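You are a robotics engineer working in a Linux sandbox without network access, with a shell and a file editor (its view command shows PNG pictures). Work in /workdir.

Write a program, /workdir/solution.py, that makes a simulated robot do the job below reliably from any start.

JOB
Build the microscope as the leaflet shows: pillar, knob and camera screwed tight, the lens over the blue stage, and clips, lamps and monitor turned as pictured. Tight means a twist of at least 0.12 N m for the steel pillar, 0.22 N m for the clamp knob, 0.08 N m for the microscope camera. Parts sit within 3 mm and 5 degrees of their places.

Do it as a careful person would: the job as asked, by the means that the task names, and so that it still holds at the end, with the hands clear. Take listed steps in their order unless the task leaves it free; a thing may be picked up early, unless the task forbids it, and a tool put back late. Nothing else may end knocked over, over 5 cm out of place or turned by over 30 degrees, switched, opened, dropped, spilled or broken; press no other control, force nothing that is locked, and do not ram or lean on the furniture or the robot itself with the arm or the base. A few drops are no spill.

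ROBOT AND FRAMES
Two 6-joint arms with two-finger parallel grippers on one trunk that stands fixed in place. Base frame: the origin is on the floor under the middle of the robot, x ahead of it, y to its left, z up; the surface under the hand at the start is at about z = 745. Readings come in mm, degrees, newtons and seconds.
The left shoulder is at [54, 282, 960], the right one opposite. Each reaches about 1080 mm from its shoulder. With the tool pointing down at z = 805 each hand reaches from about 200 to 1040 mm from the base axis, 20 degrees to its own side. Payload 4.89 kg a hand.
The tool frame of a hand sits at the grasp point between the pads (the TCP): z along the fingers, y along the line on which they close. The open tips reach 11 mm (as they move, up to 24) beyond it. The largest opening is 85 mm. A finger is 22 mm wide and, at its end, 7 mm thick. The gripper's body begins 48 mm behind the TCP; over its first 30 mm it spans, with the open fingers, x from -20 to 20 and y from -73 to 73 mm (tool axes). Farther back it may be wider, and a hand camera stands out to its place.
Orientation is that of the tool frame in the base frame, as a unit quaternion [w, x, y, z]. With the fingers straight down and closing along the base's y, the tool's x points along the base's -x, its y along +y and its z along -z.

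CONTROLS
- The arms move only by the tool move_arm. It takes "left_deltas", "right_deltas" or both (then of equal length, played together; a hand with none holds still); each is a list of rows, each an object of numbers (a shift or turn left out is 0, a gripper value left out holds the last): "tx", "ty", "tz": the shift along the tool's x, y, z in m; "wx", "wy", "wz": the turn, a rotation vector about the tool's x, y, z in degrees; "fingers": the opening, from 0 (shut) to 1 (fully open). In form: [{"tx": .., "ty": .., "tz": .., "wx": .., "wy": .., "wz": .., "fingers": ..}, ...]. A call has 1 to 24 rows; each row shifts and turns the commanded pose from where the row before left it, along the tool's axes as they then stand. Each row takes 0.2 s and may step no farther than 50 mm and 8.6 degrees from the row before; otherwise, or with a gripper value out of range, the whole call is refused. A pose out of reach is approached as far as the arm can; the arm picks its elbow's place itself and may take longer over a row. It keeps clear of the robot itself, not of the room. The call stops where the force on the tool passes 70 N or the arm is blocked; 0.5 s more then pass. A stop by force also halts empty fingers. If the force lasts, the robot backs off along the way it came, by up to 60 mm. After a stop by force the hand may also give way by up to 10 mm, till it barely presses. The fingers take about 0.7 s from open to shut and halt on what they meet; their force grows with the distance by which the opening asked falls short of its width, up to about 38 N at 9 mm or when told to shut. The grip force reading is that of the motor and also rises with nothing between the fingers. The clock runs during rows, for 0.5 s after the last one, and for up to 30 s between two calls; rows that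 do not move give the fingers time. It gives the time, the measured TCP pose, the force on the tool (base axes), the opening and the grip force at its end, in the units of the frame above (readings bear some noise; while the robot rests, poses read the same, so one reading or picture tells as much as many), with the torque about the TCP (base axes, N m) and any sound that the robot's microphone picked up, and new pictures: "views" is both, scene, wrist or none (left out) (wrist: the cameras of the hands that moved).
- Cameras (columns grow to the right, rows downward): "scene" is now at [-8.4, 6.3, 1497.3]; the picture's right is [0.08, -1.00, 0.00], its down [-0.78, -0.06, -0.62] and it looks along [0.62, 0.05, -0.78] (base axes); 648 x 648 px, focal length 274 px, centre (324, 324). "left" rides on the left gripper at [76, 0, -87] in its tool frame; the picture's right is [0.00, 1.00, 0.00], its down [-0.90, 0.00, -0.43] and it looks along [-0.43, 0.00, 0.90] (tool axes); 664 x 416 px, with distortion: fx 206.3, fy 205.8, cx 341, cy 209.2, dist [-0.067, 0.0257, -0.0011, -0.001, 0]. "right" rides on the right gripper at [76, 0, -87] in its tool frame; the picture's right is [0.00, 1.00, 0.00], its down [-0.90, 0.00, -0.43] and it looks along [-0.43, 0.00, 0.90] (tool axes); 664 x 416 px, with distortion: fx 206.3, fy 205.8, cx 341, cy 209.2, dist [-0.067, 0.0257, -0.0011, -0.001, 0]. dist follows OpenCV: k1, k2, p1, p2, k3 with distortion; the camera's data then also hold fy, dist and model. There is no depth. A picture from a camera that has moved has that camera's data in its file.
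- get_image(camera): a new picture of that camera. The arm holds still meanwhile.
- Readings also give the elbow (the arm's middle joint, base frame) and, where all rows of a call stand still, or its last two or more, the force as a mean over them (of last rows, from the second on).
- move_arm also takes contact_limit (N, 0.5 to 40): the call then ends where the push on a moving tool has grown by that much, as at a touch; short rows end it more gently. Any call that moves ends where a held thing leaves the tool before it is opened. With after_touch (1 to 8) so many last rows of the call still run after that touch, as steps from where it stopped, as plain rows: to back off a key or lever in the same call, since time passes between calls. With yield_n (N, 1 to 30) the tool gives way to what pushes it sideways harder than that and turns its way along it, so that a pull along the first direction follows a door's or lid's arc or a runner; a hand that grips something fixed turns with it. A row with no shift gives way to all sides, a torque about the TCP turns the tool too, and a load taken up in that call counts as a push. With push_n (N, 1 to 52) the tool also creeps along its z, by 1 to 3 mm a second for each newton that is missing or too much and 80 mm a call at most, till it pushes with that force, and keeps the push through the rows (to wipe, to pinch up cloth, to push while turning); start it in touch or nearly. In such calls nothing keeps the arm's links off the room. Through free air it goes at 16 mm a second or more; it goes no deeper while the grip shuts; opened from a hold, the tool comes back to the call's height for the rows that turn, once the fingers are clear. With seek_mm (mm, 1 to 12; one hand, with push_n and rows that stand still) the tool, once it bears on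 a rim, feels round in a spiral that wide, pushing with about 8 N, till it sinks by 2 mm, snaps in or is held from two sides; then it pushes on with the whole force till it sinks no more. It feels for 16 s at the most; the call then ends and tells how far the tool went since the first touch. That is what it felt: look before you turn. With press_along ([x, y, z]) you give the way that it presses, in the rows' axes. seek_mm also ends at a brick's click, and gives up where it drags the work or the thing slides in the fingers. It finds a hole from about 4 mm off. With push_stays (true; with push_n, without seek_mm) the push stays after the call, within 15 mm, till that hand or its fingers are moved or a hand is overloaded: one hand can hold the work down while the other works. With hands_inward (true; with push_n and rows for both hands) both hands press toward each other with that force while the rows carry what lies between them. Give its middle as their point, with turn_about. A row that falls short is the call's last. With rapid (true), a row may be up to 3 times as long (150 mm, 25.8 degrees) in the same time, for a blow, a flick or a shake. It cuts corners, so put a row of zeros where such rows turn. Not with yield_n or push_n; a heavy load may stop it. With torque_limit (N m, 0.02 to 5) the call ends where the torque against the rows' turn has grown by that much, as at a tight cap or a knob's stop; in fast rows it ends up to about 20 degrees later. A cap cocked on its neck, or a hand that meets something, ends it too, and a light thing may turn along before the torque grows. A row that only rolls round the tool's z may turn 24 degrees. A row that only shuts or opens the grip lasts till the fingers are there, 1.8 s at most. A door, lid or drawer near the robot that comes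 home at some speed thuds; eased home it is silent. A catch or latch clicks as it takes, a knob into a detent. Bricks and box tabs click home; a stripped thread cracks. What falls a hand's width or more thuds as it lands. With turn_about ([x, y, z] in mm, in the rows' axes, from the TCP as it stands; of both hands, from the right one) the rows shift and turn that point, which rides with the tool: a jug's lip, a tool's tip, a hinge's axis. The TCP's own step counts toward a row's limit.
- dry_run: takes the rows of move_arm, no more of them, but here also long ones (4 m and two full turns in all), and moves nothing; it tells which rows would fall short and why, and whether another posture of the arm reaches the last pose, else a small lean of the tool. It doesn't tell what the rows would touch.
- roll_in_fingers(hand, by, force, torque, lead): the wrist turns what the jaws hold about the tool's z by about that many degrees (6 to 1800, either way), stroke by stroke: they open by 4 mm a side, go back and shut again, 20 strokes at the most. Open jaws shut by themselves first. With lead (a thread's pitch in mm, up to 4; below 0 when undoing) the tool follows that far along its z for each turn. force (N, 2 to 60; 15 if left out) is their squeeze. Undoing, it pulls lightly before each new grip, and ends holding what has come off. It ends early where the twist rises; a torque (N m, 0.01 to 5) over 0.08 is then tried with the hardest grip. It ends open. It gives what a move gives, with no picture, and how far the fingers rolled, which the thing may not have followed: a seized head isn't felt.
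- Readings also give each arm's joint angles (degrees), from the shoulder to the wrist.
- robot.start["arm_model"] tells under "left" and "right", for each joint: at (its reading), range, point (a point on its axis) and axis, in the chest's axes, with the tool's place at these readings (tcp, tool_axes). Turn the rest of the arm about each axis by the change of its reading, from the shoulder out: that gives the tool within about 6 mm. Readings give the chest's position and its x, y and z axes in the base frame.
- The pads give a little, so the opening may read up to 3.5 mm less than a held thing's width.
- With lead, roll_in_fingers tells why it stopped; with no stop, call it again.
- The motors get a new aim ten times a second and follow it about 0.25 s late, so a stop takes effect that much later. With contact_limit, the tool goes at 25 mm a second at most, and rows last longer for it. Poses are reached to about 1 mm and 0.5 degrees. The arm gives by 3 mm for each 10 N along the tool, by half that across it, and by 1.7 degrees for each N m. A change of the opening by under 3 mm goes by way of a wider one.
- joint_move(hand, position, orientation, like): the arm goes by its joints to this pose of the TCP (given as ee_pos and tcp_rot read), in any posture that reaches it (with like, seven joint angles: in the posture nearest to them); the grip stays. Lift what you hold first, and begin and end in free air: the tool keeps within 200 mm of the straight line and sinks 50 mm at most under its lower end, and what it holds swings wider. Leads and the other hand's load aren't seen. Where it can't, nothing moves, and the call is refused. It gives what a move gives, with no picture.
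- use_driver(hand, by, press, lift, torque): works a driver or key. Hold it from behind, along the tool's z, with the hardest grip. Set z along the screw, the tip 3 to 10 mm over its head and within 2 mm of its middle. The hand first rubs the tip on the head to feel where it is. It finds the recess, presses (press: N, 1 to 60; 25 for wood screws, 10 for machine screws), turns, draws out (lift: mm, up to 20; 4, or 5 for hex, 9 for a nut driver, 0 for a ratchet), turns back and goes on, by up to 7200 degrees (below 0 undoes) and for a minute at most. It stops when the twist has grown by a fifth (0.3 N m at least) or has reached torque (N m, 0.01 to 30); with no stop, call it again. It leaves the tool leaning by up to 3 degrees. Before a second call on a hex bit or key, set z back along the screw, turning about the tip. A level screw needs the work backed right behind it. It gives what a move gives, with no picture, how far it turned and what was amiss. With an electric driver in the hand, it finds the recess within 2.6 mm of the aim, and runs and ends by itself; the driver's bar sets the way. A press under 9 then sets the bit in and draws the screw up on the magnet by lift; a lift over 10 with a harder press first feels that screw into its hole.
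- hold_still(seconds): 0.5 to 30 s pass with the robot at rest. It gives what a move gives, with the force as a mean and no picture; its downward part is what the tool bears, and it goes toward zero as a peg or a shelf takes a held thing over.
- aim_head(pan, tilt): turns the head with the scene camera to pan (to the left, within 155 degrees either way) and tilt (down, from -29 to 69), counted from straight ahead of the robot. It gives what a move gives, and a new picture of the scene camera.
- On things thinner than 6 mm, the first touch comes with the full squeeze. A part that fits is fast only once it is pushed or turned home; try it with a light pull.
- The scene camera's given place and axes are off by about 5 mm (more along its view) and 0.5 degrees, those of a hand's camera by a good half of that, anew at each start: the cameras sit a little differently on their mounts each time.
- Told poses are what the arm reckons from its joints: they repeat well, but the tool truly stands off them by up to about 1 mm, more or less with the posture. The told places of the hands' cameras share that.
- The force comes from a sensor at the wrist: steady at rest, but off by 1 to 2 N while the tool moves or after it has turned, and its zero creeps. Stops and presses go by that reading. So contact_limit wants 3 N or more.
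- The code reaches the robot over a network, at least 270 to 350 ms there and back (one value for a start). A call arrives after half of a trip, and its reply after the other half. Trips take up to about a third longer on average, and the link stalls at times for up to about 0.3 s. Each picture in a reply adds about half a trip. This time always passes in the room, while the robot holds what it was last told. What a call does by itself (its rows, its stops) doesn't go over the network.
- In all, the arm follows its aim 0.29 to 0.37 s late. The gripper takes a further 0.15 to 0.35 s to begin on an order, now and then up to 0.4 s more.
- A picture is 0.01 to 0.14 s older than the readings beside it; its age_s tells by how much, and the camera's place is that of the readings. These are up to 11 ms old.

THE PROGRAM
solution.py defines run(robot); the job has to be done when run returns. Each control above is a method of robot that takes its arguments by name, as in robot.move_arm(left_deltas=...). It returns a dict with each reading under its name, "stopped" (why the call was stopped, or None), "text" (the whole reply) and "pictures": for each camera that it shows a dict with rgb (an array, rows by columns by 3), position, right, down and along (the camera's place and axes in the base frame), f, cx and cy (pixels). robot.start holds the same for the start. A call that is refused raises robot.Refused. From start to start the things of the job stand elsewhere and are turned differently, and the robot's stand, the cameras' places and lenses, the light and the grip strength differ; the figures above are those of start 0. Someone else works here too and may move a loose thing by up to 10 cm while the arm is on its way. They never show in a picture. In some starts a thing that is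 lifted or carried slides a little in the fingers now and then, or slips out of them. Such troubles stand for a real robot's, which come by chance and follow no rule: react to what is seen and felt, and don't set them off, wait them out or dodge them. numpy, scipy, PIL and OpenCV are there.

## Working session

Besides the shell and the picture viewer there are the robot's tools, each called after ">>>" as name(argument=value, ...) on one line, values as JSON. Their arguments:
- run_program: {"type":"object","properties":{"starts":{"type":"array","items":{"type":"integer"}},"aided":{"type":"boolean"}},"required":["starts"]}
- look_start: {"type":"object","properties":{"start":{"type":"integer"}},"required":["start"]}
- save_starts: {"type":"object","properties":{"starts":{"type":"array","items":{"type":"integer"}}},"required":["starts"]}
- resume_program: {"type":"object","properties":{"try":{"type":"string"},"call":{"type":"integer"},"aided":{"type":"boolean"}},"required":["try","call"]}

Start 0 reads:
clock: 0.0
left_ee_pos: [677.5, 260.0, 992.5]
left_tcp_rot: [0.0, 0.0, 1.0, 0.0]
left_wrist_force: [0.0, 0.0, 0.0]
left_torque: [0.0, 0.0, 0.0]
left_opening: 85.2
left_grasp_force: 0.0
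left_joint angles: [2.4, 20.8, 0.0, 87.4, 108.2, 90.0, 2.4]
left_elbow: [210.9, 407.1, 1357.0]
right_ee_pos: [591.4, -242.0, 990.5]
right_tcp_rot: [0.0, 0.0, 1.0, 0.0]
right_wrist_force: [0.0, 0.0, 0.0]
right_torque: [0.0, 0.0, 0.0]
right_opening: 85.2
right_grasp_force: 0.1
right_joint angles: [4.7, 10.8, 0.0, 100.8, 111.7, 90.0, 4.7]
right_elbow: [139.0, -405.9, 1377.0]
chest position: [-0.1, -0.2, 959.9]
chest axes: [[1.0, 0.0, 0.0], [0.0, 1.0, 0.0], [0.0, 0.0, 1.0]]
head pan, tilt: [4.6, 51.5]
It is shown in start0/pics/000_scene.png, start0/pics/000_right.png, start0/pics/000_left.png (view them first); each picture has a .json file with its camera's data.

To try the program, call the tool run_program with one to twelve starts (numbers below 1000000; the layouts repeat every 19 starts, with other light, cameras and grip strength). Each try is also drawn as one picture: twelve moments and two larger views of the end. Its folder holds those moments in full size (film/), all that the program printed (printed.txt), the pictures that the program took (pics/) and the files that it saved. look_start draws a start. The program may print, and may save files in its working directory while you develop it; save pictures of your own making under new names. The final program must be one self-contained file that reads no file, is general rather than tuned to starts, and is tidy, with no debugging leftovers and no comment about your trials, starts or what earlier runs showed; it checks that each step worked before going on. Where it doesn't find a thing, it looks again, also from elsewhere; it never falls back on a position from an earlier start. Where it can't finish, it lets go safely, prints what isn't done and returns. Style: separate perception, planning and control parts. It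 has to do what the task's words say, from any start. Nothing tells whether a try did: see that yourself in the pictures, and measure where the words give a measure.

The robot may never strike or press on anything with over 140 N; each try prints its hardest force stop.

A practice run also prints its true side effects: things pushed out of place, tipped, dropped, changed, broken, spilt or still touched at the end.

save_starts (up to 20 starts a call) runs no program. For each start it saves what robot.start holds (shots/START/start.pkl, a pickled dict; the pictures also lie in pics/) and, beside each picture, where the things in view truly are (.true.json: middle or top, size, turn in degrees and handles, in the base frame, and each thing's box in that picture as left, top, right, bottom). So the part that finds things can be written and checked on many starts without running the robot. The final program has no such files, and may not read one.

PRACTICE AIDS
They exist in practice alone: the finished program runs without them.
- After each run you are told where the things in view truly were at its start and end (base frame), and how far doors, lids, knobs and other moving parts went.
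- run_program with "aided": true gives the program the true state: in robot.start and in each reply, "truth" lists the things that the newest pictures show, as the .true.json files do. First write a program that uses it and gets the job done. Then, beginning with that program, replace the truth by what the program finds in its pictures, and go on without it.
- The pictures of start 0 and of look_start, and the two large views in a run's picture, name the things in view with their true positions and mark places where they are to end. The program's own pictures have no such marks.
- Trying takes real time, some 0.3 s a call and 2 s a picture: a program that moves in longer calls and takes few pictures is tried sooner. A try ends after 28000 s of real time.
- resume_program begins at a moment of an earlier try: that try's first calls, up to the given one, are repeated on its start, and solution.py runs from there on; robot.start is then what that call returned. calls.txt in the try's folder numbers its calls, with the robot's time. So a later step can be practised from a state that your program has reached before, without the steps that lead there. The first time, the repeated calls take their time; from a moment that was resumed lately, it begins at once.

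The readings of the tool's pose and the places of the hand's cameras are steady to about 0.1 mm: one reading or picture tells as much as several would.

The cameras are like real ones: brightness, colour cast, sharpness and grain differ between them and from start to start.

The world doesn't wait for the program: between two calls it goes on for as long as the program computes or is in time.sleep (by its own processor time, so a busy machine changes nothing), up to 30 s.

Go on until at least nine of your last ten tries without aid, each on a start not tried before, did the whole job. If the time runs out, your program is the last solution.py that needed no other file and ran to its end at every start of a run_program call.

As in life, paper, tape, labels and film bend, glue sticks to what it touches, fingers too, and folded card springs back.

```bash
cd /workdir; ls -laR . | head -50; cat start0/pics/*.json; nproc; free -g
```

```text
.:
total 16
drwxr-xr-x  4 agent agent 4096 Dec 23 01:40 .
drwxr-xr-x 22 root  root  4096 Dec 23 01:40 ..
drwxr-xr-x  2 agent agent 4096 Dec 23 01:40 pics
drwxr-xr-x  3 agent agent 4096 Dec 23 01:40 start0

./pics:
total 8
drwxr-xr-x 2 agent agent 4096 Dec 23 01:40 .
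drwxr-xr-x 4 agent agent 4096 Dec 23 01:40 ..

./start0:
total 12
drwxr-xr-x 3 agent agent 4096 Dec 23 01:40 .
drwxr-xr-x 4 agent agent 4096 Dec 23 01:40 ..
drwxr-xr-x 2 agent agent 4096 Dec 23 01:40 pics

./start0/pics:
total 1280
drwxr-xr-x 2 agent agent   4096 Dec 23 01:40 .
drwxr-xr-x 3 agent agent   4096 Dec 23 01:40 ..
-rw-r--r-- 1 agent agent    273 Jan  1  1970 000_left.json
-rw-r--r-- 1 agent agent 329854 Jan  1  1970 000_left.png
-rw-r--r-- 1 agent agent    274 Jan  1  1970 000_right.json
-rw-r--r-- 1 agent agent 318595 Jan  1  1970 000_right.png
-rw-r--r-- 1 agent agent    191 Jan  1  1970 000_scene.json
-rw-r--r-- 1 agent agent 636753 Jan  1  1970 000_scene.png
{"position": [601.3, 260.4, 1078.7], "right": [0.0007, 1.0, -0.0005], "down": [0.9027, -0.0004, 0.4302], "along": [0.4302, -0.0007, -0.9027], "f": 206.3, "cx": 341.0, "cy": 209.2, "fy": 205.8, "dist": [-0.067, 0.0257, -0.0011, -0.001, 0], "model": "radial", "age_s": 0.024}{"position": [514.6, -241.7, 1077.7], "right": [-0.0004, 1.0, -0.0003], "down": [0.9027, 0.0005, 0.4302], "along": [0.4302, -0.0001, -0.9027], "f": 206.3, "cx": 341.0, "cy": 209.2, "fy": 205.8, "dist": [-0.067, 0.0257, -0.0011, -0.001, 0], "model": "radial", "age_s": 0.052}{"position": [-8.4, 6.3, 1497.3], "right": [0.0803, -0.9968, 0.0], "down": [-0.7802, -0.0629, -0.6224], "along": [0.6203, 0.05, -0.7827], "f": 273.7, "cx": 324.0, "cy": 324.0, "age_s": 0.041}2
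               total        used        free      shared  buff/cache   available
Mem:               3           0           3           0           0           3
Swap:              0           0           0
```

View /workdir/start0/pics/000_scene.png

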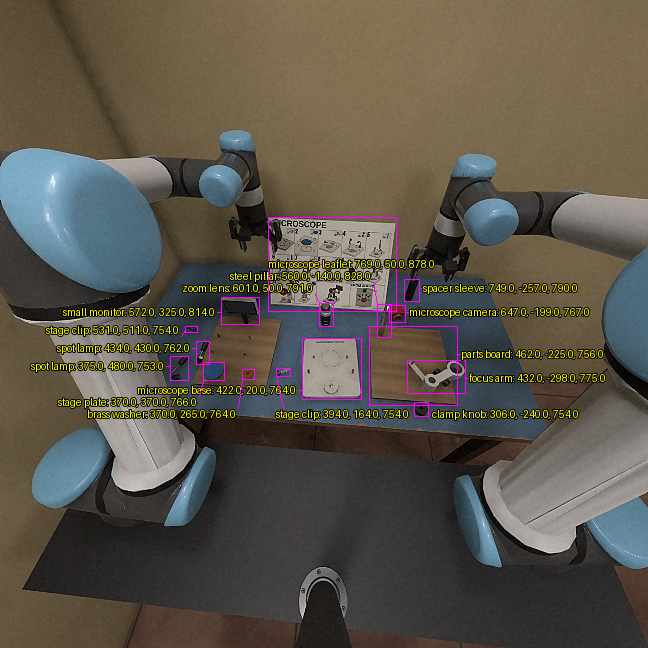

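View /workdir/start0/pics/000_right.png

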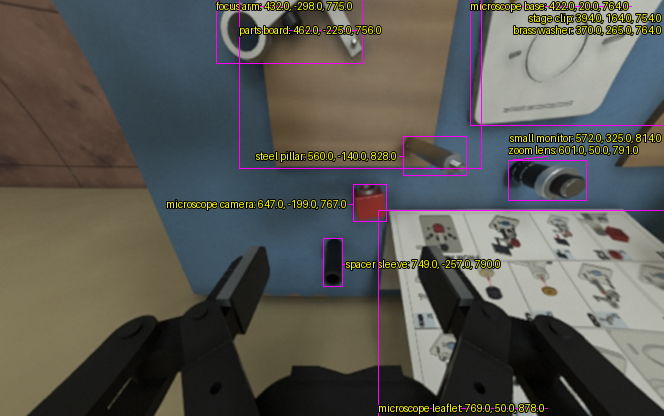

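View /workdir/start0/pics/000_left.png

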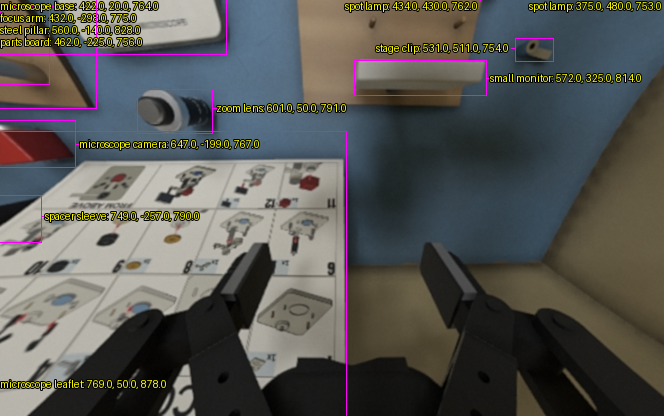

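>>> save_starts(starts=[0,1,2,3,4,5,6,7,8,9,10,11,12,13,14,15,16,17,18])

```text
shots/0: start.pkl, pics/000_scene.true.json, pics/000_right.true.json, pics/000_left.true.json
shots/1: start.pkl, pics/000_scene.true.json, pics/000_right.true.json, pics/000_left.true.json
shots/2: start.pkl, pics/000_scene.true.json, pics/000_right.true.json, pics/000_left.true.json
shots/3: start.pkl, pics/000_scene.true.json, pics/000_right.true.json, pics/000_left.true.json
shots/4: start.pkl, pics/000_scene.true.json, pics/000_right.true.json, pics/000_left.true.json
shots/5: start.pkl, pics/000_scene.true.json, pics/000_right.true.json, pics/000_left.true.json
shots/6: start.pkl, pics/000_scene.true.json, pics/000_right.true.json, pics/000_left.true.json
shots/7: start.pkl, pics/000_scene.true.json, pics/000_right.true.json, pics/000_left.true.json
shots/8: start.pkl, pics/000_scene.true.json, pics/000_right.true.json, pics/000_left.true.json
shots/9: start.pkl, pics/000_scene.true.json, pics/000_right.true.json, pics/000_left.true.json
shots/10: start.pkl, pics/000_scene.true.json, pics/000_right.true.json, pics/000_left.true.json
shots/11: start.pkl, pics/000_scene.true.json, pics/000_right.true.json, pics/000_left.true.json
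shots/12: start.pkl, pics/000_scene.true.json, pics/000_right.true.json, pics/000_left.true.json
shots/13: start.pkl, pics/000_scene.true.json, pics/000_right.true.json, pics/000_left.true.json
shots/14: start.pkl, pics/000_scene.true.json, pics/000_right.true.json, pics/000_left.true.json
shots/15: start.pkl, pics/000_scene.true.json, pics/000_right.true.json, pics/000_left.true.json
shots/16: start.pkl, pics/000_scene.true.json, pics/000_right.true.json, pics/000_left.true.json
shots/17: start.pkl, pics/000_scene.true.json, pics/000_right.true.json, pics/000_left.true.json
shots/18: start.pkl, pics/000_scene.true.json, pics/000_right.true.json, pics/000_left.true.json
```

>>> look_start(start=1)

```text
clock: 0.0
left_ee_pos: [549.7, 320.4, 1033.8]
left_tcp_rot: [-0.001, -0.001, 1.0, -0.001]
left_wrist_force: [0.0, 0.0, 0.0]
left_torque: [0.0, 0.0, 0.0]
left_opening: 85.1
left_grasp_force: 0.0
left_joint angles: [-4.1, 0.7, 0.0, 105.4, 106.0, 89.9, -4.0]
left_elbow: [66.2, 412.9, 1385.1]
right_ee_pos: [600.8, -270.3, 1040.6]
right_tcp_rot: [-0.001, 0.0, 1.0, 0.0]
right_wrist_force: [0.0, 0.0, 0.0]
right_torque: [0.0, 0.0, 0.0]
right_opening: 85.1
right_grasp_force: 0.1
right_joint angles: [1.7, 8.9, 0.0, 95.4, 104.2, 90.0, 1.7]
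right_elbow: [125.0, -411.2, 1380.0]
chest position: [-0.0, 0.0, 960.1]
chest axes: [[1.0, 0.0, 0.0], [0.0, 1.0, 0.0], [0.0, 0.0, 1.0]]
head pan, tilt: [0.0, 53.6]
pictures: runs/002_start1/pics/000_scene.png, runs/002_start1/pics/000_right.png, runs/002_start1/pics/000_left.png
```

```bash
cd /workdir; cat shots/0/pics/000_scene.true.json; echo; python3 -c "
import pickle
s=pickle.load(open('shots/0/start.pkl','rb'))
for k,v in s.items():
    if k=='pictures':
        for c,p in v.items(): print(c,{a:(b if a!='rgb' else b.shape) for a,b in p.items()})
    else: print(k,v)
"; python3 -c "import cv2,scipy,numpy,sys;print(cv2.__version__,scipy.__version__,numpy.__version__,sys.version)"; pip list 2>/dev/null; which gcc g++
```

```text
{"time_s": 0.0, "things": [{"name": "microscope base", "centre": [422.0, 20.0, 764.0], "size": [170.0, 206.0, 39.0], "yaw": 95.0, "tilt": 0, "foot_top_z": [745.0, 784.0], "box": [302, 338, 361, 399]}, {"name": "stage plate", "centre": [370.0, 370.0, 766.0], "size": [58.0, 58.0, 6.0], "yaw": -90.0, "tilt": 0, "foot_top_z": [763.0, 769.0], "box": [203, 362, 224, 380]}, {"name": "stage clip", "centre": [394.0, 164.0, 754.0], "size": [43.0, 14.0, 18.0], "yaw": -58.0, "tilt": 0, "foot_top_z": [745.0, 763.0], "box": [276, 368, 290, 376]}, {"name": "spot lamp", "centre": [375.0, 480.0, 753.0], "size": [44.0, 17.0, 79.0], "yaw": -110.0, "tilt": 90, "foot_top_z": [744.0, 762.0], "box": [170, 356, 188, 380]}, {"name": "stage clip", "centre": [531.0, 511.0, 754.0], "size": [43.0, 14.0, 18.0], "yaw": 78.0, "tilt": 0, "foot_top_z": [745.0, 763.0], "box": [185, 326, 197, 332]}, {"name": "spot lamp", "centre": [434.0, 430.0, 762.0], "size": [44.0, 17.0, 79.0], "yaw": -109.0, "tilt": 100, "foot_top_z": [733.0, 791.0], "box": [196, 341, 209, 364]}, {"name":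 "spacer sleeve", "centre": [749.0, -257.0, 790.0], "size": [30.0, 30.0, 90.0], "yaw": 70.0, "tilt": 0, "foot_top_z": [745.0, 835.0], "box": [404, 279, 419, 301]}, {"name": "focus arm", "centre": [432.0, -298.0, 775.0], "size": [113.0, 144.0, 40.0], "yaw": 33.0, "tilt": 0, "foot_top_z": [755.0, 795.0], "box": [407, 360, 465, 393]}, {"name": "brass washer", "centre": [370.0, 265.0, 764.0], "size": [34.0, 32.0, 3.0], "yaw": -90.0, "tilt": 0, "foot_top_z": [763.0, 766.0], "box": [242, 369, 254, 379]}, {"name": "zoom lens", "centre": [601.0, 50.0, 791.0], "size": [46.0, 46.0, 92.0], "yaw": 62.0, "tilt": 0, "foot_top_z": [745.0, 837.0], "box": [319, 303, 333, 326]}, {"name": "small monitor", "centre": [572.0, 325.0, 814.0], "size": [108.0, 17.0, 118.0], "yaw": -90.0, "tilt": 0, "foot_top_z": [755.0, 873.0], "box": [221, 297, 259, 324]}, {"name": "steel pillar", "centre": [560.0, -140.0, 828.0], "size": [20.0, 20.0, 146.0], "yaw": -90.0, "tilt": 0, "foot_top_z": [755.0, 901.0], "box": [377, 304, 391, 337]}, {"name": "clamp knob", "centre": [306.0, -240.0, 754.0], "size": [36.0, 34.0, 19.0], "yaw": 84.0, "tilt": 0, "foot_top_z": [745.0, 764.0], "box": [414, 402, 428, 416]}, {"name": "microscope camera", "centre": [647.0, -199.0, 767.0], "size": [44.0, 44.0, 46.0], "yaw": 100.0, "tilt": 90, "foot_top_z": [745.0, 789.0], "box": [389, 305, 405, 322]}, {"name": "parts board", "centre": [462.0, -225.0, 756.0], "size": [240.0, 265.0, 22.0], "yaw": -90.0, "tilt": 0, "foot_top_z": [745.0, 767.0], "box": [369, 326, 457, 405]}, {"name": "microscope leaflet", "centre": [769.0, 50.0, 878.0], "size": [420.0, 193.0, 265.0], "yaw": -90.0, "tilt": 0, "foot_top_z": [745.0, 1010.0], "box": [268, 217, 396, 311]}]}
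stopped None
text clock: 0.0
left_ee_pos: [677.5, 260.0, 992.5]
left_tcp_rot: [0.0, 0.0, 1.0, 0.0]
left_wrist_force: [0.0, 0.0, 0.0]
left_torque: [0.0, 0.0, 0.0]
left_opening: 85.2
left_grasp_force: 0.0
left_joint angles: [2.4, 20.8, 0.0, 87.4, 108.2, 90.0, 2.4]
left_elbow: [210.9, 407.1, 1357.0]
right_ee_pos: [591.4, -242.0, 990.5]
right_tcp_rot: [0.0, 0.0, 1.0, 0.0]
right_wrist_force: [0.0, 0.0, 0.0]
right_torque: [0.0, 0.0, 0.0]
right_opening: 85.2
right_grasp_force: 0.1
right_joint angles: [4.7, 10.8, 0.0, 100.8, 111.7, 90.0, 4.7]
right_elbow: [139.0, -405.9, 1377.0]
chest position: [-0.1, -0.2, 959.9]
chest axes: [[1.0, 0.0, 0.0], [0.0, 1.0, 0.0], [0.0, 0.0, 1.0]]
head pan, tilt: [4.6, 51.5]
clock 0.0
left_ee_pos [677.5, 260.0, 992.5]
left_tcp_rot [0.0, 0.0, 1.0, 0.0]
left_wrist_force [0.0, 0.0, 0.0]
left_torque [0.0, 0.0, 0.0]
left_opening 85.2
left_grasp_force 0.0
left_joint angles [2.4, 20.8, 0.0, 87.4, 108.2, 90.0, 2.4]
left_elbow [210.9, 407.1, 1357.0]
right_ee_pos [591.4, -242.0, 990.5]
right_tcp_rot [0.0, 0.0, 1.0, 0.0]
right_wrist_force [0.0, 0.0, 0.0]
right_torque [0.0, 0.0, 0.0]
right_opening 85.2
right_grasp_force 0.1
right_joint angles [4.7, 10.8, 0.0, 100.8, 111.7, 90.0, 4.7]
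right_elbow [139.0, -405.9, 1377.0]
chest position [-0.1, -0.2, 959.9]
chest axes [[1.0, 0.0, 0.0], [0.0, 1.0, 0.0], [0.0, 0.0, 1.0]]
head pan, tilt [4.6, 51.5]
scene {'position': array([  -8.4,    6.3, 1497.3]), 'right': array([ 0.0803, -0.9968,  0.    ]), 'down': array([-0.7802, -0.0629, -0.6224]), 'along': array([ 0.6203,  0.05  , -0.7827]), 'f': 273.7, 'cx': 324.0, 'cy': 324.0, 'age_s': 0.041, 'rgb': (648, 648, 3)}
right {'position': array([ 514.6, -241.7, 1077.7]), 'right': array([-4.e-04,  1.e+00, -3.e-04]), 'down': array([9.027e-01, 5.000e-04, 4.302e-01]), 'along': array([ 4.302e-01, -1.000e-04, -9.027e-01]), 'f': 206.3, 'cx': 341.0, 'cy': 209.2, 'fy': 205.8, 'dist': array([-0.067 ,  0.0257, -0.0011, -0.001 ,  0.    ]), 'model': 'radial', 'age_s': 0.052, 'rgb': (416, 664, 3)}
left {'position': array([ 601.3,  260.4, 1078.7]), 'right': array([ 7.e-04,  1.e+00, -5.e-04]), 'down': array([ 9.027e-01, -4.000e-04,  4.302e-01]), 'along': array([ 4.302e-01, -7.000e-04, -9.027e-01]), 'f': 206.3, 'cx': 341.0, 'cy': 209.2, 'fy': 205.8, 'dist': array([-0.067 ,  0.0257, -0.0011, -0.001 ,  0.    ]), 'model': 'radial', 'age_s': 0.024, 'rgb': (416, 664, 3)}
arm_model {'left': {'at': [2.4, 20.85, 0.0, 87.36, 108.19, 89.99, 2.38], 'range': [[-170.0, 170.0], [-95.0, 112.0], [0.0, 0.0], [2.0, 164.0], [-66.0, 273.0], [-170.0, 170.0], [-175.0, 175.0]], 'point': [[60.0, 420.0, 0.0], [54.2, 282.1, 0.0], [54.2, 282.1, 0.0], [210.8, 406.7, 397.2], [582.9, 391.1, 274.7], [577.6, 264.2, 274.7], [677.4, 260.0, 174.7]], 'axis': [[0.0, 0.0, -1.0], [0.0419, 0.9991, 0.0], [0.0, 0.0, 0.0], [0.0419, 0.9991, 0.0], [-0.0419, -0.9991, 0.0], [0.9991, -0.0419, -0.0003], [0.0003, 0.0002, 1.0]], 'slides': [False, False, False, False, False, False, False], 'tcp': [677.4, 259.9, 32.6], 'tool_axes': [[-1.0,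 0.0004, 0.0003], [0.0004, 1.0, -0.0002], [-0.0003, -0.0002, -1.0]]}, 'right': {'at': [4.69, 10.85, 0.0, 100.82, 111.65, 89.99, 4.68], 'range': [[-170.0, 170.0], [-95.0, 112.0], [0.0, 0.0], [2.0, 164.0], [-66.0, 273.0], [-170.0, 170.0], [-175.0, 175.0]], 'point': [[60.0, -420.0, 0.0], [48.7, -282.5, 0.0], [48.7, -282.5, 0.0], [139.2, -406.5, 417.4], [502.2, -376.7, 272.7], [491.8, -250.1, 272.7], [591.5, -241.9, 172.6]], 'axis': [[0.0, 0.0, 1.0], [-0.0818, 0.9966, 0.0], [0.0, 0.0, 0.0], [-0.0818, 0.9966, 0.0], [0.0818, -0.9966, 0.0], [-0.9966, -0.0818, 0.0003], [-0.0003, 0.0001, -1.0]], 'slides': [False, False, False, False, False, False, False], 'tcp': [591.4, -241.9, 30.6], 'tool_axes': [[-1.0, -0.0003, 0.0003], [-0.0003, 1.0, 0.0001], [-0.0003, 0.0001, -1.0]]}}
4.12.0 1.16.1 2.3.5 3.13.15 (main, Aug  5 2026, 12:25:43) [GCC 15.3.0]which: no gcc in (/usr/local/sbin:/usr/local/bin:/usr/sbin:/usr/bin:/sbin:/bin)
which: no g++ in (/usr/local/sbin:/usr/local/bin:/usr/sbin:/usr/bin:/sbin:/bin)
```

View /workdir/runs/002_start1/pics/000_scene.png

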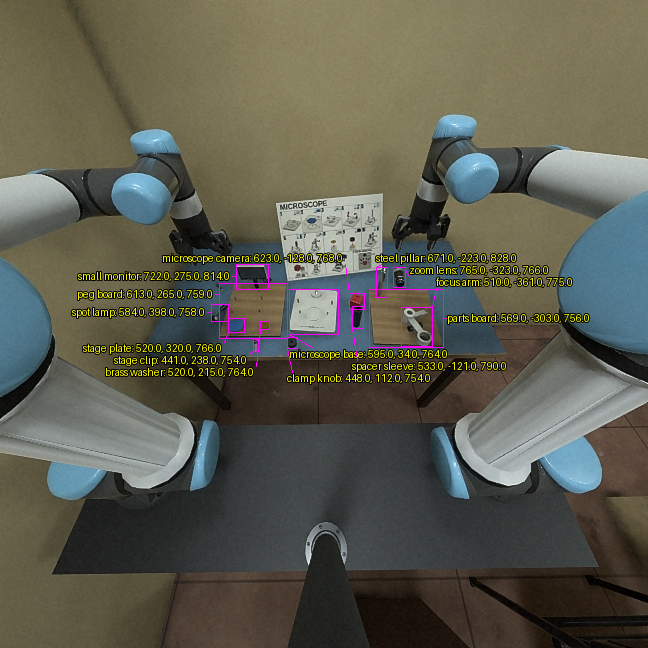

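```bash
cd /workdir; cat > tab.py <<'E'
import json,glob,collections
D=collections.defaultdict(list)
for s in range(19):
    seen=set()
    for c in ['scene','left','right']:
        for t in json.load(open(f'shots/{s}/pics/000_{c}.true.json'))['things']:
            k=(t['name'],tuple(t['centre']))
            if k in seen: continue
            seen.add(k)
            D[t['name']].append((s,t))
for n,l in D.items():
    print('==',n, set(tuple(t['size']) for s,t in l), set(k for s,t in l for k in t)-{'name','centre','size','yaw','tilt','foot_top_z','box'})
    print('; '.join(f"{s}:{int(t['centre'][0])},{int(t['centre'][1])},{int(t['centre'][2])} y{int(t['yaw'])} t{t['tilt']}" for s,t in l))
E
python3 tab.py
```

```text
== microscope base {(170.0, 206.0, 39.0)} set()
0:422,20,764 y95 t0; 1:595,34,764 y-95 t0; 2:531,68,764 y-77 t0; 3:591,87,764 y-92 t0; 4:412,32,764 y-61 t0; 5:516,-29,764 y-97 t0; 6:371,-36,764 y98 t0; 7:522,29,764 y-101 t0; 8:585,-19,764 y-96 t0; 9:557,7,764 y-93 t0; 10:461,-31,764 y-90 t0; 11:540,-24,764 y-106 t0; 12:503,40,764 y-1 t0; 13:531,15,764 y112 t0; 14:513,-77,764 y173 t0; 15:590,-25,764 y-85 t0; 16:623,3,764 y88 t0; 17:617,-25,764 y-1 t0; 18:615,-44,764 y-56 t0
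== stage plate {(58.0, 58.0, 6.0)} set()
0:370,370,766 y-90 t0; 1:520,320,766 y-90 t0; 2:461,371,766 y-92 t0; 3:470,420,766 y-90 t0; 4:345,370,766 y-87 t0; 5:450,270,766 y-94 t0; 6:331,360,766 y-98 t0; 7:399,402,766 y-87 t0; 8:557,271,766 y-91 t0; 9:515,303,766 y-94 t0; 10:421,330,766 y-99 t0; 11:440,345,766 y-95 t0; 12:347,365,766 y-94 t0; 13:480,339,766 y-97 t0; 14:370,270,766 y-90 t0; 15:475,366,766 y-95 t0; 16:464,366,766 y-93 t0; 17:470,270,766 y-90 t0; 18:478,277,766 y-90 t0
== stage clip {(43.0, 14.0, 18.0)} set()
0:394,164,754 y-58 t0; 0:531,511,754 y78 t0; 1:730,435,754 y-136 t0; 1:441,238,754 y-166 t0; 2:609,495,754 y-41 t0; 2:449,212,764 y21 t0; 3:759,329,754 y-46 t0; 3:474,222,754 y-83 t0; 4:698,339,754 y157 t0; 4:431,414,764 y-83 t0; 5:661,308,764 y173 t0; 5:432,110,764 y3 t0; 6:355,243,764 y86 t0; 6:470,102,754 y-178 t0; 7:474,264,764 y1 t0; 7:499,168,754 y-141 t0; 8:542,89,765 y179 t90; 8:883,182,754 y123 t0; 9:646,444,754 y-40 t0; 9:417,248,754 y-148 t0; 10:318,256,754 y122 t0; 10:556,121,756 y-94 t23; 11:585,118,754 y-19 t0; 11:392,133,754 y122 t0; 12:326,109,754 y-72 t0; 12:502,505,754 y123 t0; 13:554,391,764 y54 t0; 13:625,198,764 y-57 t0; 14:466,88,756 y77 t6; 14:711,238,754 y-115 t0; 15:591,355,764 y1 t0; 15:618,233,764 y31 t0; 16:510,454,754 y-26 t0; 16:482,99,754 y-62 t0; 17:725,358,754 y24 t0; 17:411,12,754 y140 t0; 18:605,311,764 y-101 t0; 18:489,411,754 y79 t0
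== spot lamp {(44.0, 17.0, 79.0)} set()
0:375,480,753 y-110 t90; 0:434,430,762 y-109 t100; 1:584,398,758 y-145 t104; 1:789,247,753 y-76 t90; 2:541,287,763 y72 t90; 2:366,242,753 y-2 t90; 3:365,326,753 y-5 t90; 3:576,533,753 y143 t90; 4:394,205,759 y-76 t95; 4:499,233,763 y-174 t90; 5:734,153,753 y-159 t90; 5:697,241,760 y88 t108; 6:577,275,759 y80 t106; 6:565,318,759 y35 t100; 7:542,394,763 y-77 t90; 7:288,294,753 y178 t90; 8:483,329,758 y-153 t104; 8:656,318,759 y-4 t82; 9:602,254,763 y-164 t90; 9:466,422,753 y179 t90; 10:466,188,763 y19 t90; 10:621,333,764 y171 t99; 11:334,366,753 y-2 t90; 11:534,332,763 y-123 t90; 12:346,466,753 y32 t90; 12:431,445,760 y171 t107; 13:701,68,753 y-9 t90; 13:733,300,755 y114 t95; 14:281,95,753 y-100 t90; 14:482,169,763 y41 t90; 15:587,164,760 y-10 t107; 15:580,275,763 y161 t90; 16:575,201,759 y31 t100; 16:401,176,759 y-45 t105; 17:411,242,759 y-131 t100; 17:542,173,763 y-169 t90; 18:393,264,753 y-62 t90; 18:392,168,753 y176 t90
== spacer sleeve {(30.0, 30.0, 90.0)} set()
0:749,-257,790 y70 t0; 1:533,-121,790 y18 t0; 2:714,102,790 y167 t0; 3:417,-99,800 y-129 t0; 4:627,26,790 y-116 t0; 5:662,45,790 y180 t0; 6:291,-314,800 y16 t0; 7:675,-291,760 y90 t90; 8:754,-82,790 y-177 t0; 9:720,-269,790 y18 t0; 10:387,-154,790 y-149 t0; 11:761,-301,759 y-91 t90; 12:296,-97,790 y-21 t0; 13:697,-42,790 y-45 t0; 14:359,-221,800 y-59 t0; 15:795,-258,790 y-130 t0; 16:740,-233,790 y124 t0; 17:437,-245,800 y-60 t0; 18:481,-231,800 y170 t0
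== focus arm {(113.0, 144.0, 40.0)} set()
0:432,-298,775 y33 t0; 1:510,-361,775 y-69 t0; 2:516,-318,775 y-72 t0; 3:404,-262,775 y-71 t0; 4:505,-458,765 y-22 t0; 5:470,-441,775 y-117 t0; 6:321,-416,775 y-167 t0; 7:457,-251,775 y-167 t0; 8:809,-432,779 y-145 t11; 9:438,-294,775 y-155 t0; 10:462,-444,775 y149 t7; 11:515,-333,775 y-91 t0; 12:408,-270,775 y-19 t0; 13:532,-377,775 y-16 t0; 14:395,-427,775 y-143 t0; 15:474,-316,775 y137 t0; 16:565,-228,775 y-91 t0; 17:667,-517,772 y-8 t6; 18:465,-416,775 y-101 t0
== brass washer {(34.0, 32.0, 3.0)} set()
0:370,265,764 y-90 t0; 1:520,215,764 y-90 t0; 2:458,266,764 y-92 t0; 3:470,315,764 y-90 t0; 4:350,265,764 y-87 t0; 5:444,165,764 y-94 t0; 6:317,256,764 y-98 t0; 7:405,297,764 y-87 t0; 8:555,166,764 y-91 t0; 9:506,198,764 y-94 t0; 10:405,226,764 y-99 t0; 11:430,241,764 y-95 t0; 12:340,261,764 y-94 t0; 13:468,234,764 y-97 t0; 14:370,165,764 y-90 t0; 15:466,261,764 y-95 t0; 16:459,261,764 y-93 t0; 17:470,165,764 y-90 t0; 18:478,172,764 y-90 t0
== zoom lens {(46.0, 46.0, 92.0)} set()
0:601,50,791 y62 t0; 1:765,-323,766 y91 t85; 2:538,-108,801 y-120 t0; 3:770,-336,791 y-62 t0; 4:581,-263,801 y-56 t0; 5:692,-145,791 y-118 t0; 6:522,-291,801 y-18 t0; 7:665,-387,791 y-176 t0; 8:488,-212,791 y-155 t0; 9:570,-433,791 y-52 t0; 10:759,-346,791 y-33 t0; 11:764,-412,766 y-111 t85; 12:599,-260,801 y144 t0; 13:406,-216,791 y55 t0; 14:648,-385,791 y28 t0; 15:612,-383,801 y18 t0; 16:820,-297,791 y52 t0; 17:634,-171,791 y88 t0; 18:612,-509,791 y105 t0
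== small monitor {(108.0, 17.0, 118.0)} set()
0:572,325,814 y-90 t0; 1:722,275,814 y-90 t0; 2:662,320,814 y-92 t0; 3:672,375,814 y-90 t0; 4:549,334,814 y-87 t0; 5:649,212,814 y-94 t0; 6:525,288,814 y-98 t0; 7:603,368,814 y-87 t0; 8:758,222,814 y-91 t0; 9:713,242,814 y-94 t0; 10:614,254,814 y-99 t0; 11:637,281,814 y-95 t0; 12:545,308,814 y-94 t0; 13:675,270,814 y-97 t0; 14:572,225,814 y-90 t0; 15:672,305,814 y-95 t0; 16:663,311,814 y-93 t0; 17:672,225,814 y-90 t0; 18:680,233,814 y-90 t0
== steel pillar {(20.0, 20.0, 146.0)} set()
0:560,-140,828 y-90 t0; 1:671,-223,828 y-93 t0; 2:659,-126,828 y-91 t0; 3:630,-132,828 y-90 t0; 4:560,-140,828 y-90 t0; 5:660,-240,828 y-90 t0; 6:485,-222,828 y-80 t0; 7:581,-133,828 y-90 t0; 8:799,-242,828 y-92 t0; 9:632,-163,828 y-89 t0; 10:560,-240,828 y-90 t0; 11:660,-206,828 y-91 t0; 12:569,-137,828 y-92 t0; 13:697,-205,828 y-87 t0; 14:560,-240,828 y-90 t0; 15:626,-197,828 y-92 t0; 16:660,-140,828 y-90 t0; 17:635,-282,828 y-94 t0; 18:641,-226,828 y-87 t0
== clamp knob {(36.0, 34.0, 19.0)} set()
0:306,-240,754 y84 t0; 1:448,112,754 y167 t0; 2:748,-247,754 y-106 t0; 3:447,7,754 y16 t0; 4:296,-213,754 y41 t0; 5:404,-221,754 y-5 t0; 6:557,20,754 y-23 t0; 7:283,-145,754 y31 t0; 8:631,-193,760 y-153 t42; 9:551,-183,764 y-12 t0; 10:680,-323,754 y104 t0; 11:354,-276,754 y58 t0; 12:420,-419,754 y-141 t0; 13:694,-307,764 y15 t0; 14:331,19,754 y62 t0; 15:495,134,754 y-62 t0; 16:427,87,754 y-11 t0; 17:454,-90,754 y74 t0; 18:436,50,754 y91 t0
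== microscope camera {(44.0, 44.0, 46.0)} set()
0:647,-199,767 y100 t90; 1:623,-128,768 y-116 t0; 2:379,-144,768 y83 t0; 3:545,-296,778 y-178 t0; 4:624,-133,769 y-134 t5; 5:743,-297,768 y101 t0; 6:439,-356,778 y-172 t0; 7:318,85,768 y38 t0; 8:609,-263,778 y11 t0; 9:795,-259,768 y120 t0; 10:277,-257,768 y-113 t0; 11:630,-280,778 y-161 t0; 12:479,-108,778 y-86 t0; 13:790,-379,767 y89 t90; 14:328,-97,768 y-86 t0; 15:423,-4,768 y-36 t0; 16:662,-410,768 y-127 t0; 17:765,-378,768 y37 t0; 18:676,-379,778 y149 t0
== parts board {(240.0, 265.0, 22.0)} set()
0:462,-225,756 y-90 t0; 1:569,-303,756 y-93 t0; 2:559,-209,756 y-91 t0; 3:532,-217,756 y-90 t0; 4:463,-225,756 y-90 t0; 5:563,-325,756 y-90 t0; 7:484,-217,756 y-90 t0; 8:699,-324,756 y-92 t0; 10:463,-325,756 y-90 t0; 11:560,-289,756 y-91 t0; 12:469,-219,756 y-92 t0; 13:604,-295,756 y-87 t0; 14:463,-325,756 y-90 t0; 15:526,-279,756 y-92 t0; 16:563,-225,756 y-90 t0; 17:533,-360,756 y-94 t0; 18:549,-316,756 y-87 t0
== microscope leaflet {(420.0, 193.0, 265.0)} set()
0:769,50,878 y-90 t0; 4:777,33,878 y-90 t0; 6:710,-72,878 y-94 t0; 7:762,29,878 y-90 t0; 9:859,37,878 y-89 t0; 10:769,-50,878 y-90 t0; 11:817,-25,878 y-88 t0; 12:756,28,878 y-90 t0; 14:770,-49,878 y-90 t0; 15:854,32,878 y-94 t0
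== peg board {(220.0, 265.0, 28.0)} set()
1:613,265,759 y-90 t0; 2:552,313,759 y-92 t0; 3:562,365,759 y-90 t0; 5:539,209,759 y-94 t0; 6:416,293,759 y-98 t0; 8:648,214,759 y-91 t0; 9:603,241,759 y-94 t0; 13:566,273,759 y-97 t0; 16:554,307,759 y-93 t0; 17:563,215,759 y-90 t0; 18:570,222,759 y-90 t0
```

```bash
mkdir -p /workdir/dev; cd /workdir; cat > dev/lib0.py <<'E'
import numpy as np, pickle, json, time, os
from scipy.spatial.transform import Rotation as Rot
DOWN=np.array([[-1,0,0],[0,1,0],[0,0,-1.]])
def q2R(q): return Rot.from_quat([q[1],q[2],q[3],q[0]]).as_matrix()
def R2q(R):
    q=Rot.from_matrix(R).as_quat(); return [float(q[3]),float(q[0]),float(q[1]),float(q[2])]
def Rz(a): return Rot.from_euler('z',a,degrees=True).as_matrix()
def Ry(a): return Rot.from_euler('y',a,degrees=True).as_matrix()
def Rx(a): return Rot.from_euler('x',a,degrees=True).as_matrix()
CAMP=np.array([76,0,-87.])
class Bot:
    def __init__(s,robot):
        s.r=robot; s.last=robot.start; s.n=0
    def pose(s,h): return np.array(s.last[h+'_ee_pos']),q2R(s.last[h+'_tcp_rot'])
    def rows(s,p0,R0,p,R,step=40,ang=8,fingers=None):
        p=np.array(p,float)
        rv=Rot.from_matrix(R0.T@R).as_rotvec()
        n=int(max(1,np.ceil(np.linalg.norm(p-p0)/step),np.ceil(np.degrees(np.linalg.norm(rv))/ang)))
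        out=[];Rc=R0
        for i in range(n):
            d=Rc.T@(p-p0)/n/1000; w=np.degrees(rv)/n
            row=dict(tx=d[0],ty=d[1],tz=d[2],wx=w[0],wy=w[1],wz=w[2])
            row={k:float(v) for k,v in row.items()}
            if fingers is not None: row['fingers']=fingers
            out.append(row); Rc=Rc@Rot.from_rotvec(rv/n).as_matrix()
        return out
    def go(s,h,p,R=None,step=40,ang=8,fingers=None,**kw):
        p0,R0=s.pose(h)
        if R is None:R=R0
        rows=s.rows(p0,R0,p,R,step,ang,fingers)
        for i in range(0,len(rows),24):
            k=dict(kw)
            if i+24<len(rows): k.pop('views',None)
            s.last=s.r.move_arm(**{h+'_deltas':rows[i:i+24]},**k)
            if s.last['stopped']: print('STOP',s.last['stopped']);break
        return s.last
    def look(s,h,cam,R):
        r=s.go(h,np.array(cam)-R@CAMP,R,views='wrist')
        print('look',h,np.round(cam),np.round(r['pictures'][h]['position']))
        return r
E
cat > dev/e1.py <<'E'
def run(robot):
    print(os.getcwd(), os.listdir('.'))
    b=Bot(robot)
    print(robot.start.get('truth'))
    R=Ry(-37)@DOWN
    n=np.array([-np.sin(np.radians(62)),0,np.cos(np.radians(62))]); up=np.array([np.cos(np.radians(62)),0,np.sin(np.radians(62))])
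    o=np.array([673,50,745.])
    b.go('right',[500,-400,1050])
    b.go('left',[600,260,1080],R)
    for i,u in enumerate([245,170,115]):
        for y in [150,50,-50,-150][::(1 if i%2==0 else -1)]:
            RR=R if i<2 else Ry(-15)@DOWN
            r=b.look('left',o+up*u+n*(140 if i<2 else 135)+[0,y,0],RR)
    print(r['text'])
E
cat dev/lib0.py dev/e1.py > solution.py
```

```text
(no output)
```

>>> run_program(starts=[0], aided=true)

```text
start 0: the program ran to its end; ended at 26 s after 14 calls; force stops 0; side effects: none; picture: runs/003_start0/film.png
truly, at the start (base frame, mm): microscope base middle [422.0, 20.0, 764.0], turned 95.0 degrees; stage plate middle [370.0, 370.0, 766.0], turned -90.0 degrees; stage clip middle [394.0, 164.0, 754.0], turned -58.0 degrees; spot lamp middle [375.0, 480.0, 753.0], turned -110.0 degrees; stage clip middle [531.0, 511.0, 754.0], turned 78.0 degrees; spot lamp middle [434.0, 430.0, 762.0], turned -109.0 degrees; spacer sleeve middle [749.0, -257.0, 790.0], turned 70.0 degrees; focus arm middle [432.0, -298.0, 775.0], turned 33.0 degrees; brass washer middle [370.0, 265.0, 764.0], turned -90.0 degrees; zoom lens middle [601.0, 50.0, 791.0], turned 62.0 degrees; small monitor middle [572.0, 325.0, 814.0], turned -90.0 degrees; steel pillar middle [560.0, -140.0, 828.0], turned -90.0 degrees; clamp knob middle [306.0, -240.0, 754.0], turned 84.0 degrees; microscope camera middle [647.0, -199.0, 767.0], turned 100.0 degrees; parts board middle [462.0, -225.0, 756.0], turned -90.0 degrees; microscope leaflet middle [769.0, 50.0, 878.0], turned -90.0 degrees
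truly, at the end (base frame, mm): microscope base middle [422.0, 20.0, 764.0], turned 95.0 degrees; stage plate middle [370.0, 370.0, 766.0], turned -90.0 degrees; stage clip middle [394.0, 164.0, 754.0], turned -58.0 degrees; stage clip middle [531.0, 511.0, 754.0], turned 78.0 degrees; spot lamp middle [434.0, 430.0, 762.0], turned -109.0 degrees; spacer sleeve middle [749.0, -257.0, 790.0], turned 70.0 degrees; focus arm middle [432.0, -298.0, 775.0], turned 33.0 degrees; brass washer middle [370.0, 265.0, 764.0], turned -90.0 degrees; zoom lens middle [601.0, 50.0, 791.0], turned 62.0 degrees; small monitor middle [572.0, 325.0, 814.0], turned -90.0 degrees; steel pillar middle [560.0, -140.0, 828.0], turned -90.0 degrees; clamp knob middle [306.0, -240.0, 754.0], turned 84.0 degrees; microscope camera middle [647.0, -199.0, 767.0], turned 100.0 degrees; microscope leaflet middle [769.0, 50.0, 878.0], turned -90.0 degrees; parts board middle [462.0, -225.0, 756.0], turned -90.0 degrees
': 'brass washer', 'centre': [370.0, 265.0, 764.0], 'size': [34.0, 32.0, 3.0], 'yaw': -90.0, 'tilt': 0, 'foot_top_z': [763.0, 766.0]}, {'name': 'zoom lens', 'centre': [601.0, 50.0, 791.0], 'size': [46.0, 46.0, 92.0], 'yaw': 62.0, 'tilt': 0, 'foot_top_z': [745.0, 837.0]}, {'name': 'small monitor', 'centre': [572.0, 325.0, 814.0], 'size': [108.0, 17.0, 118.0], 'yaw': -90.0, 'tilt': 0, 'foot_top_z': [755.0, 873.0]}, {'name': 'steel pillar', 'centre': [560.0, -140.0, 828.0], 'size': [20.0, 20.0, 146.0], 'yaw': -90.0, 'tilt': 0, 'foot_top_z': [755.0, 901.0]}, {'name': 'clamp knob', 'centre': [306.0, -240.0, 754.0], 'size': [36.0, 34.0, 19.0], 'yaw': 84.0, 'tilt': 0, 'foot_top_z': [745.0, 764.0]}, {'name': 'microscope camera', 'centre': [647.0, -199.0, 767.0], 'size': [44.0, 44.0, 46.0], 'yaw':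 100.0, 'tilt': 90, 'foot_top_z': [745.0, 789.0]}, {'name': 'parts board', 'centre': [462.0, -225.0, 756.0], 'size': [240.0, 265.0, 22.0], 'yaw': -90.0, 'tilt': 0, 'foot_top_z': [745.0, 767.0]}, {'name': 'microscope leaflet', 'centre': [769.0, 50.0, 878.0], 'size': [420.0, 193.0, 265.0], 'yaw': -90.0, 'tilt': 0, 'foot_top_z': [745.0, 1010.0]}]
look left [ 664.  200. 1027.] [ 665.  201. 1026.]
look left [ 664.  100. 1027.] [ 665.  100. 1026.]
look left [ 664.    0. 1027.] [ 664.    0. 1026.]
look left [ 664. -100. 1027.] [ 665. -100. 1027.]
look left [ 629. -100.  961.] [ 629. -100.  959.]
look left [629.   0. 961.] [629.   0. 960.]
look left [629. 100. 961.] [630. 101. 961.]
look left [629. 200. 961.] [630. 201. 960.]
look left [608. 200. 910.] [608. 200. 909.]
look left [608. 100. 910.] [608. 100. 908.]
look left [608.   0. 910.] [608.  -0. 909.]
look left [ 608. -100.  910.] [ 608. -100.  910.]
clock: 25.9
left_ee_pos: [704.3, -100.2, 846.1]
left_tcp_rot: [0.13, 0.0, 0.992, 0.002]
left_wrist_force: [-0.2, 0.8, -0.6]
left_torque: [-0.13, -0.04, -0.02]
left_opening: 85.2
left_grasp_force: 0.0
left_joint angles: [32.0, 49.4, 0.0, 67.6, 129.6, 98.1, 31.1]
left_elbow: [329.9, 243.0, 1236.0]
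right_ee_pos: [499.7, -400.1, 1050.3]
right_tcp_rot: [0.0, 0.0, 1.0, 0.0]
right_wrist_force: [0.1, -0.2, -0.1]
right_torque: [0.02, 0.02, 0.01]
right_opening: 85.2
right_grasp_force: 0.1
right_joint angles: [-15.1, -8.4, 0.0, 111.4, 103.0, 90.0, -15.1]
right_elbow: [2.1, -397.0, 1380.1]
left joints allow a turn about the tool's z of: [200.0, -140.0]
chest position: [-0.1, -0.3, 959.9]
chest axes: [[1.0, -0.0001, 0.0], [0.0001, 1.0, 0.0001], [0.0, -0.0001, 1.0]]
head pan, tilt: [4.6, 51.5]
```

```bash
cd /workdir; ls -R runs/003_start0 | head -60; head -c 300 runs/003_start0/printed.txt; cat runs/003_start0/calls.txt | cut -c1-200; cat > dev/mont.py <<'E'
import sys,cv2,numpy as np
# mont.py out cols scale rot files...
out,cols,sc,rot=sys.argv[1],int(sys.argv[2]),float(sys.argv[3]),int(sys.argv[4])
ims=[]
for f in sys.argv[5:]:
    crop=None
    if ':' in f:
        f,c=f.split(':'); crop=[int(v) for v in c.split(',')]
    im=cv2.imread(f)
    if crop: im=im[crop[1]:crop[3],crop[0]:crop[2]]
    if rot: im=im[::-1,::-1]
    im=cv2.resize(im,None,fx=sc,fy=sc,interpolation=cv2.INTER_CUBIC if sc>1 else cv2.INTER_AREA)
    cv2.putText(im,f.split('/')[-1][:-4],(4,14),0,0.45,(0,255,255),1)
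    ims.append(im)
h=max(i.shape[0] for i in ims);w=max(i.shape[1] for i in ims)
rows=(len(ims)+cols-1)//cols
M=np.zeros((rows*h,cols*w,3),np.uint8)
for k,i in enumerate(ims): M[k//cols*h:k//cols*h+i.shape[0],k%cols*w:k%cols*w+i.shape[1]]=i
cv2.imwrite(out,M)
E

```

```text
runs/003_start0:
calls.txt
film
film.png
pics
printed.txt
solution.py

runs/003_start0/film:
00_0s.png
01_0s.png
02_6s.png
03_6s.png
04_12s.png
05_12s.png
06_17s.png
07_17s.png
08_22s.png
09_22s.png
10_26s.png
11_26s.png

runs/003_start0/pics:
000_left.json
000_left.png
000_right.json
000_right.png
000_scene.json
000_scene.png
003_left.json
003_left.png
005_left.json
005_left.png
006_left.json
006_left.png
007_left.json
007_left.png
009_left.json
009_left.png
010_left.json
010_left.png
011_left.json
011_left.png
013_left.json
013_left.png
014_left.json
014_left.png
015_left.json
015_left.png
017_left.json
017_left.png
018_left.json
018_left.png
/workdir/runs/003_start0 ['.link', 'solution.py', 'printed.txt', 'pics']
[{'name': 'microscope base', 'centre': [422.0, 20.0, 764.0], 'size': [170.0, 206.0, 39.0], 'yaw': 95.0, 'tilt': 0, 'foot_top_z': [745.0, 784.0]}, {'name': 'stage plate', 'centre': [370.0, 370.0, 766.0], 'size': [58.0, 58.0, 6.01 1.9 s move_arm
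2 3.9 s move_arm
3 6.1 s move_arm
4 7.9 s move_arm
5 9.7 s move_arm
6 11.6 s move_arm
7 13.2 s move_arm
8 14.9 s move_arm
9 16.8 s move_arm
10 18.6 s move_arm
11 20.4 s move_arm
12 22.3 s move_arm
13 24.1 s move_arm
14 25.9 s move_arm
```

View /workdir/runs/003_start0/film.png

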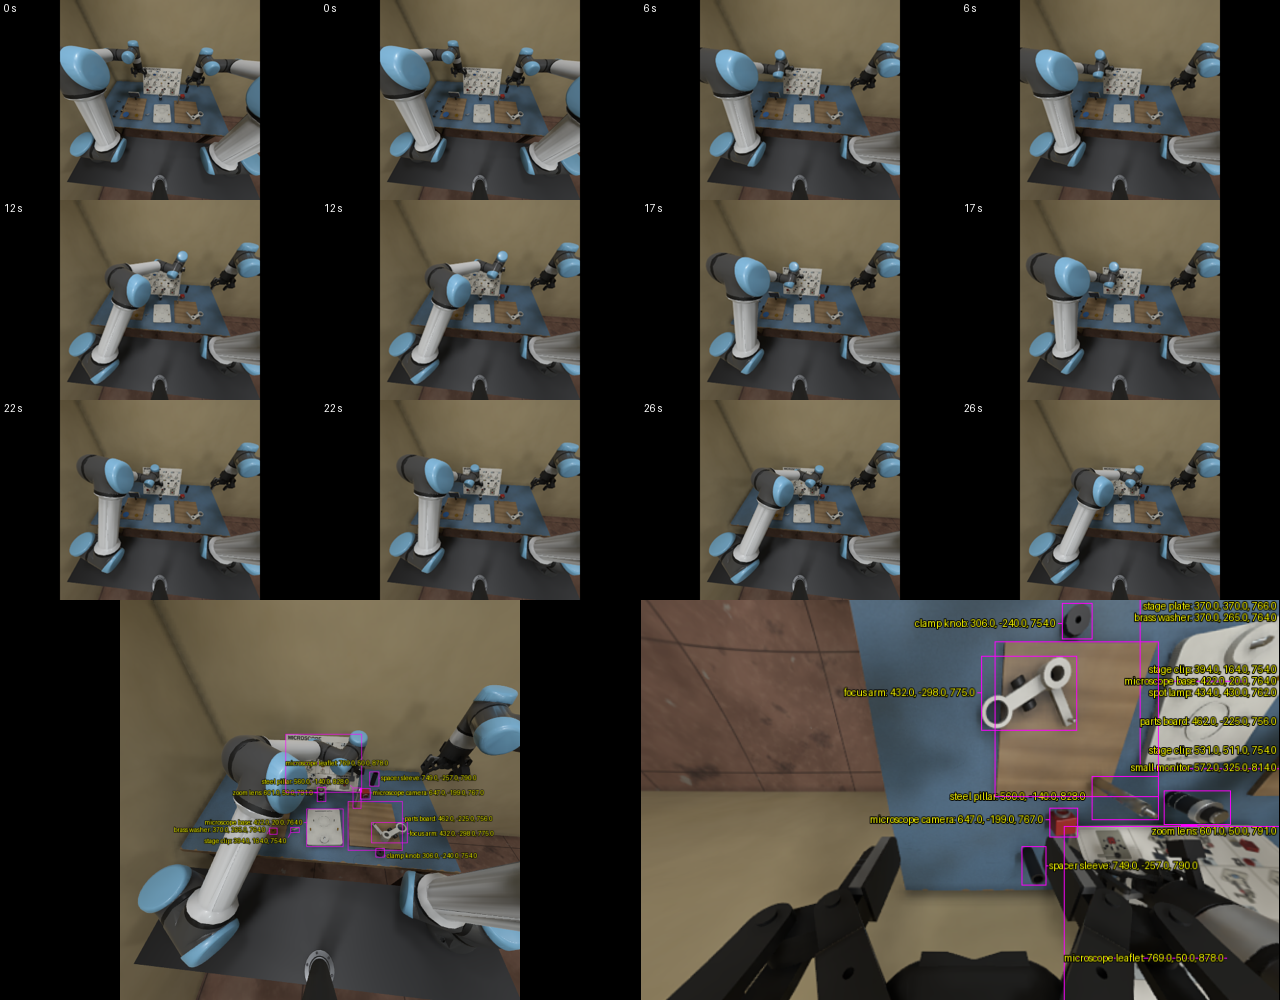

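```bash
cd /workdir; P=runs/003_start0/pics; python3 dev/mont.py /tmp/a.png 2 1.3 1 $P/003_left.png $P/005_left.png $P/006_left.png $P/007_left.png; python3 dev/mont.py /tmp/b.png 2 1.3 1 $P/013_left.png $P/011_left.png $P/010_left.png $P/009_left.png;python3 dev/mont.py /tmp/c.png 2 1.3 1 $P/014_left.png $P/015_left.png $P/017_left.png $P/018_left.png
```

```text
(no output)
```

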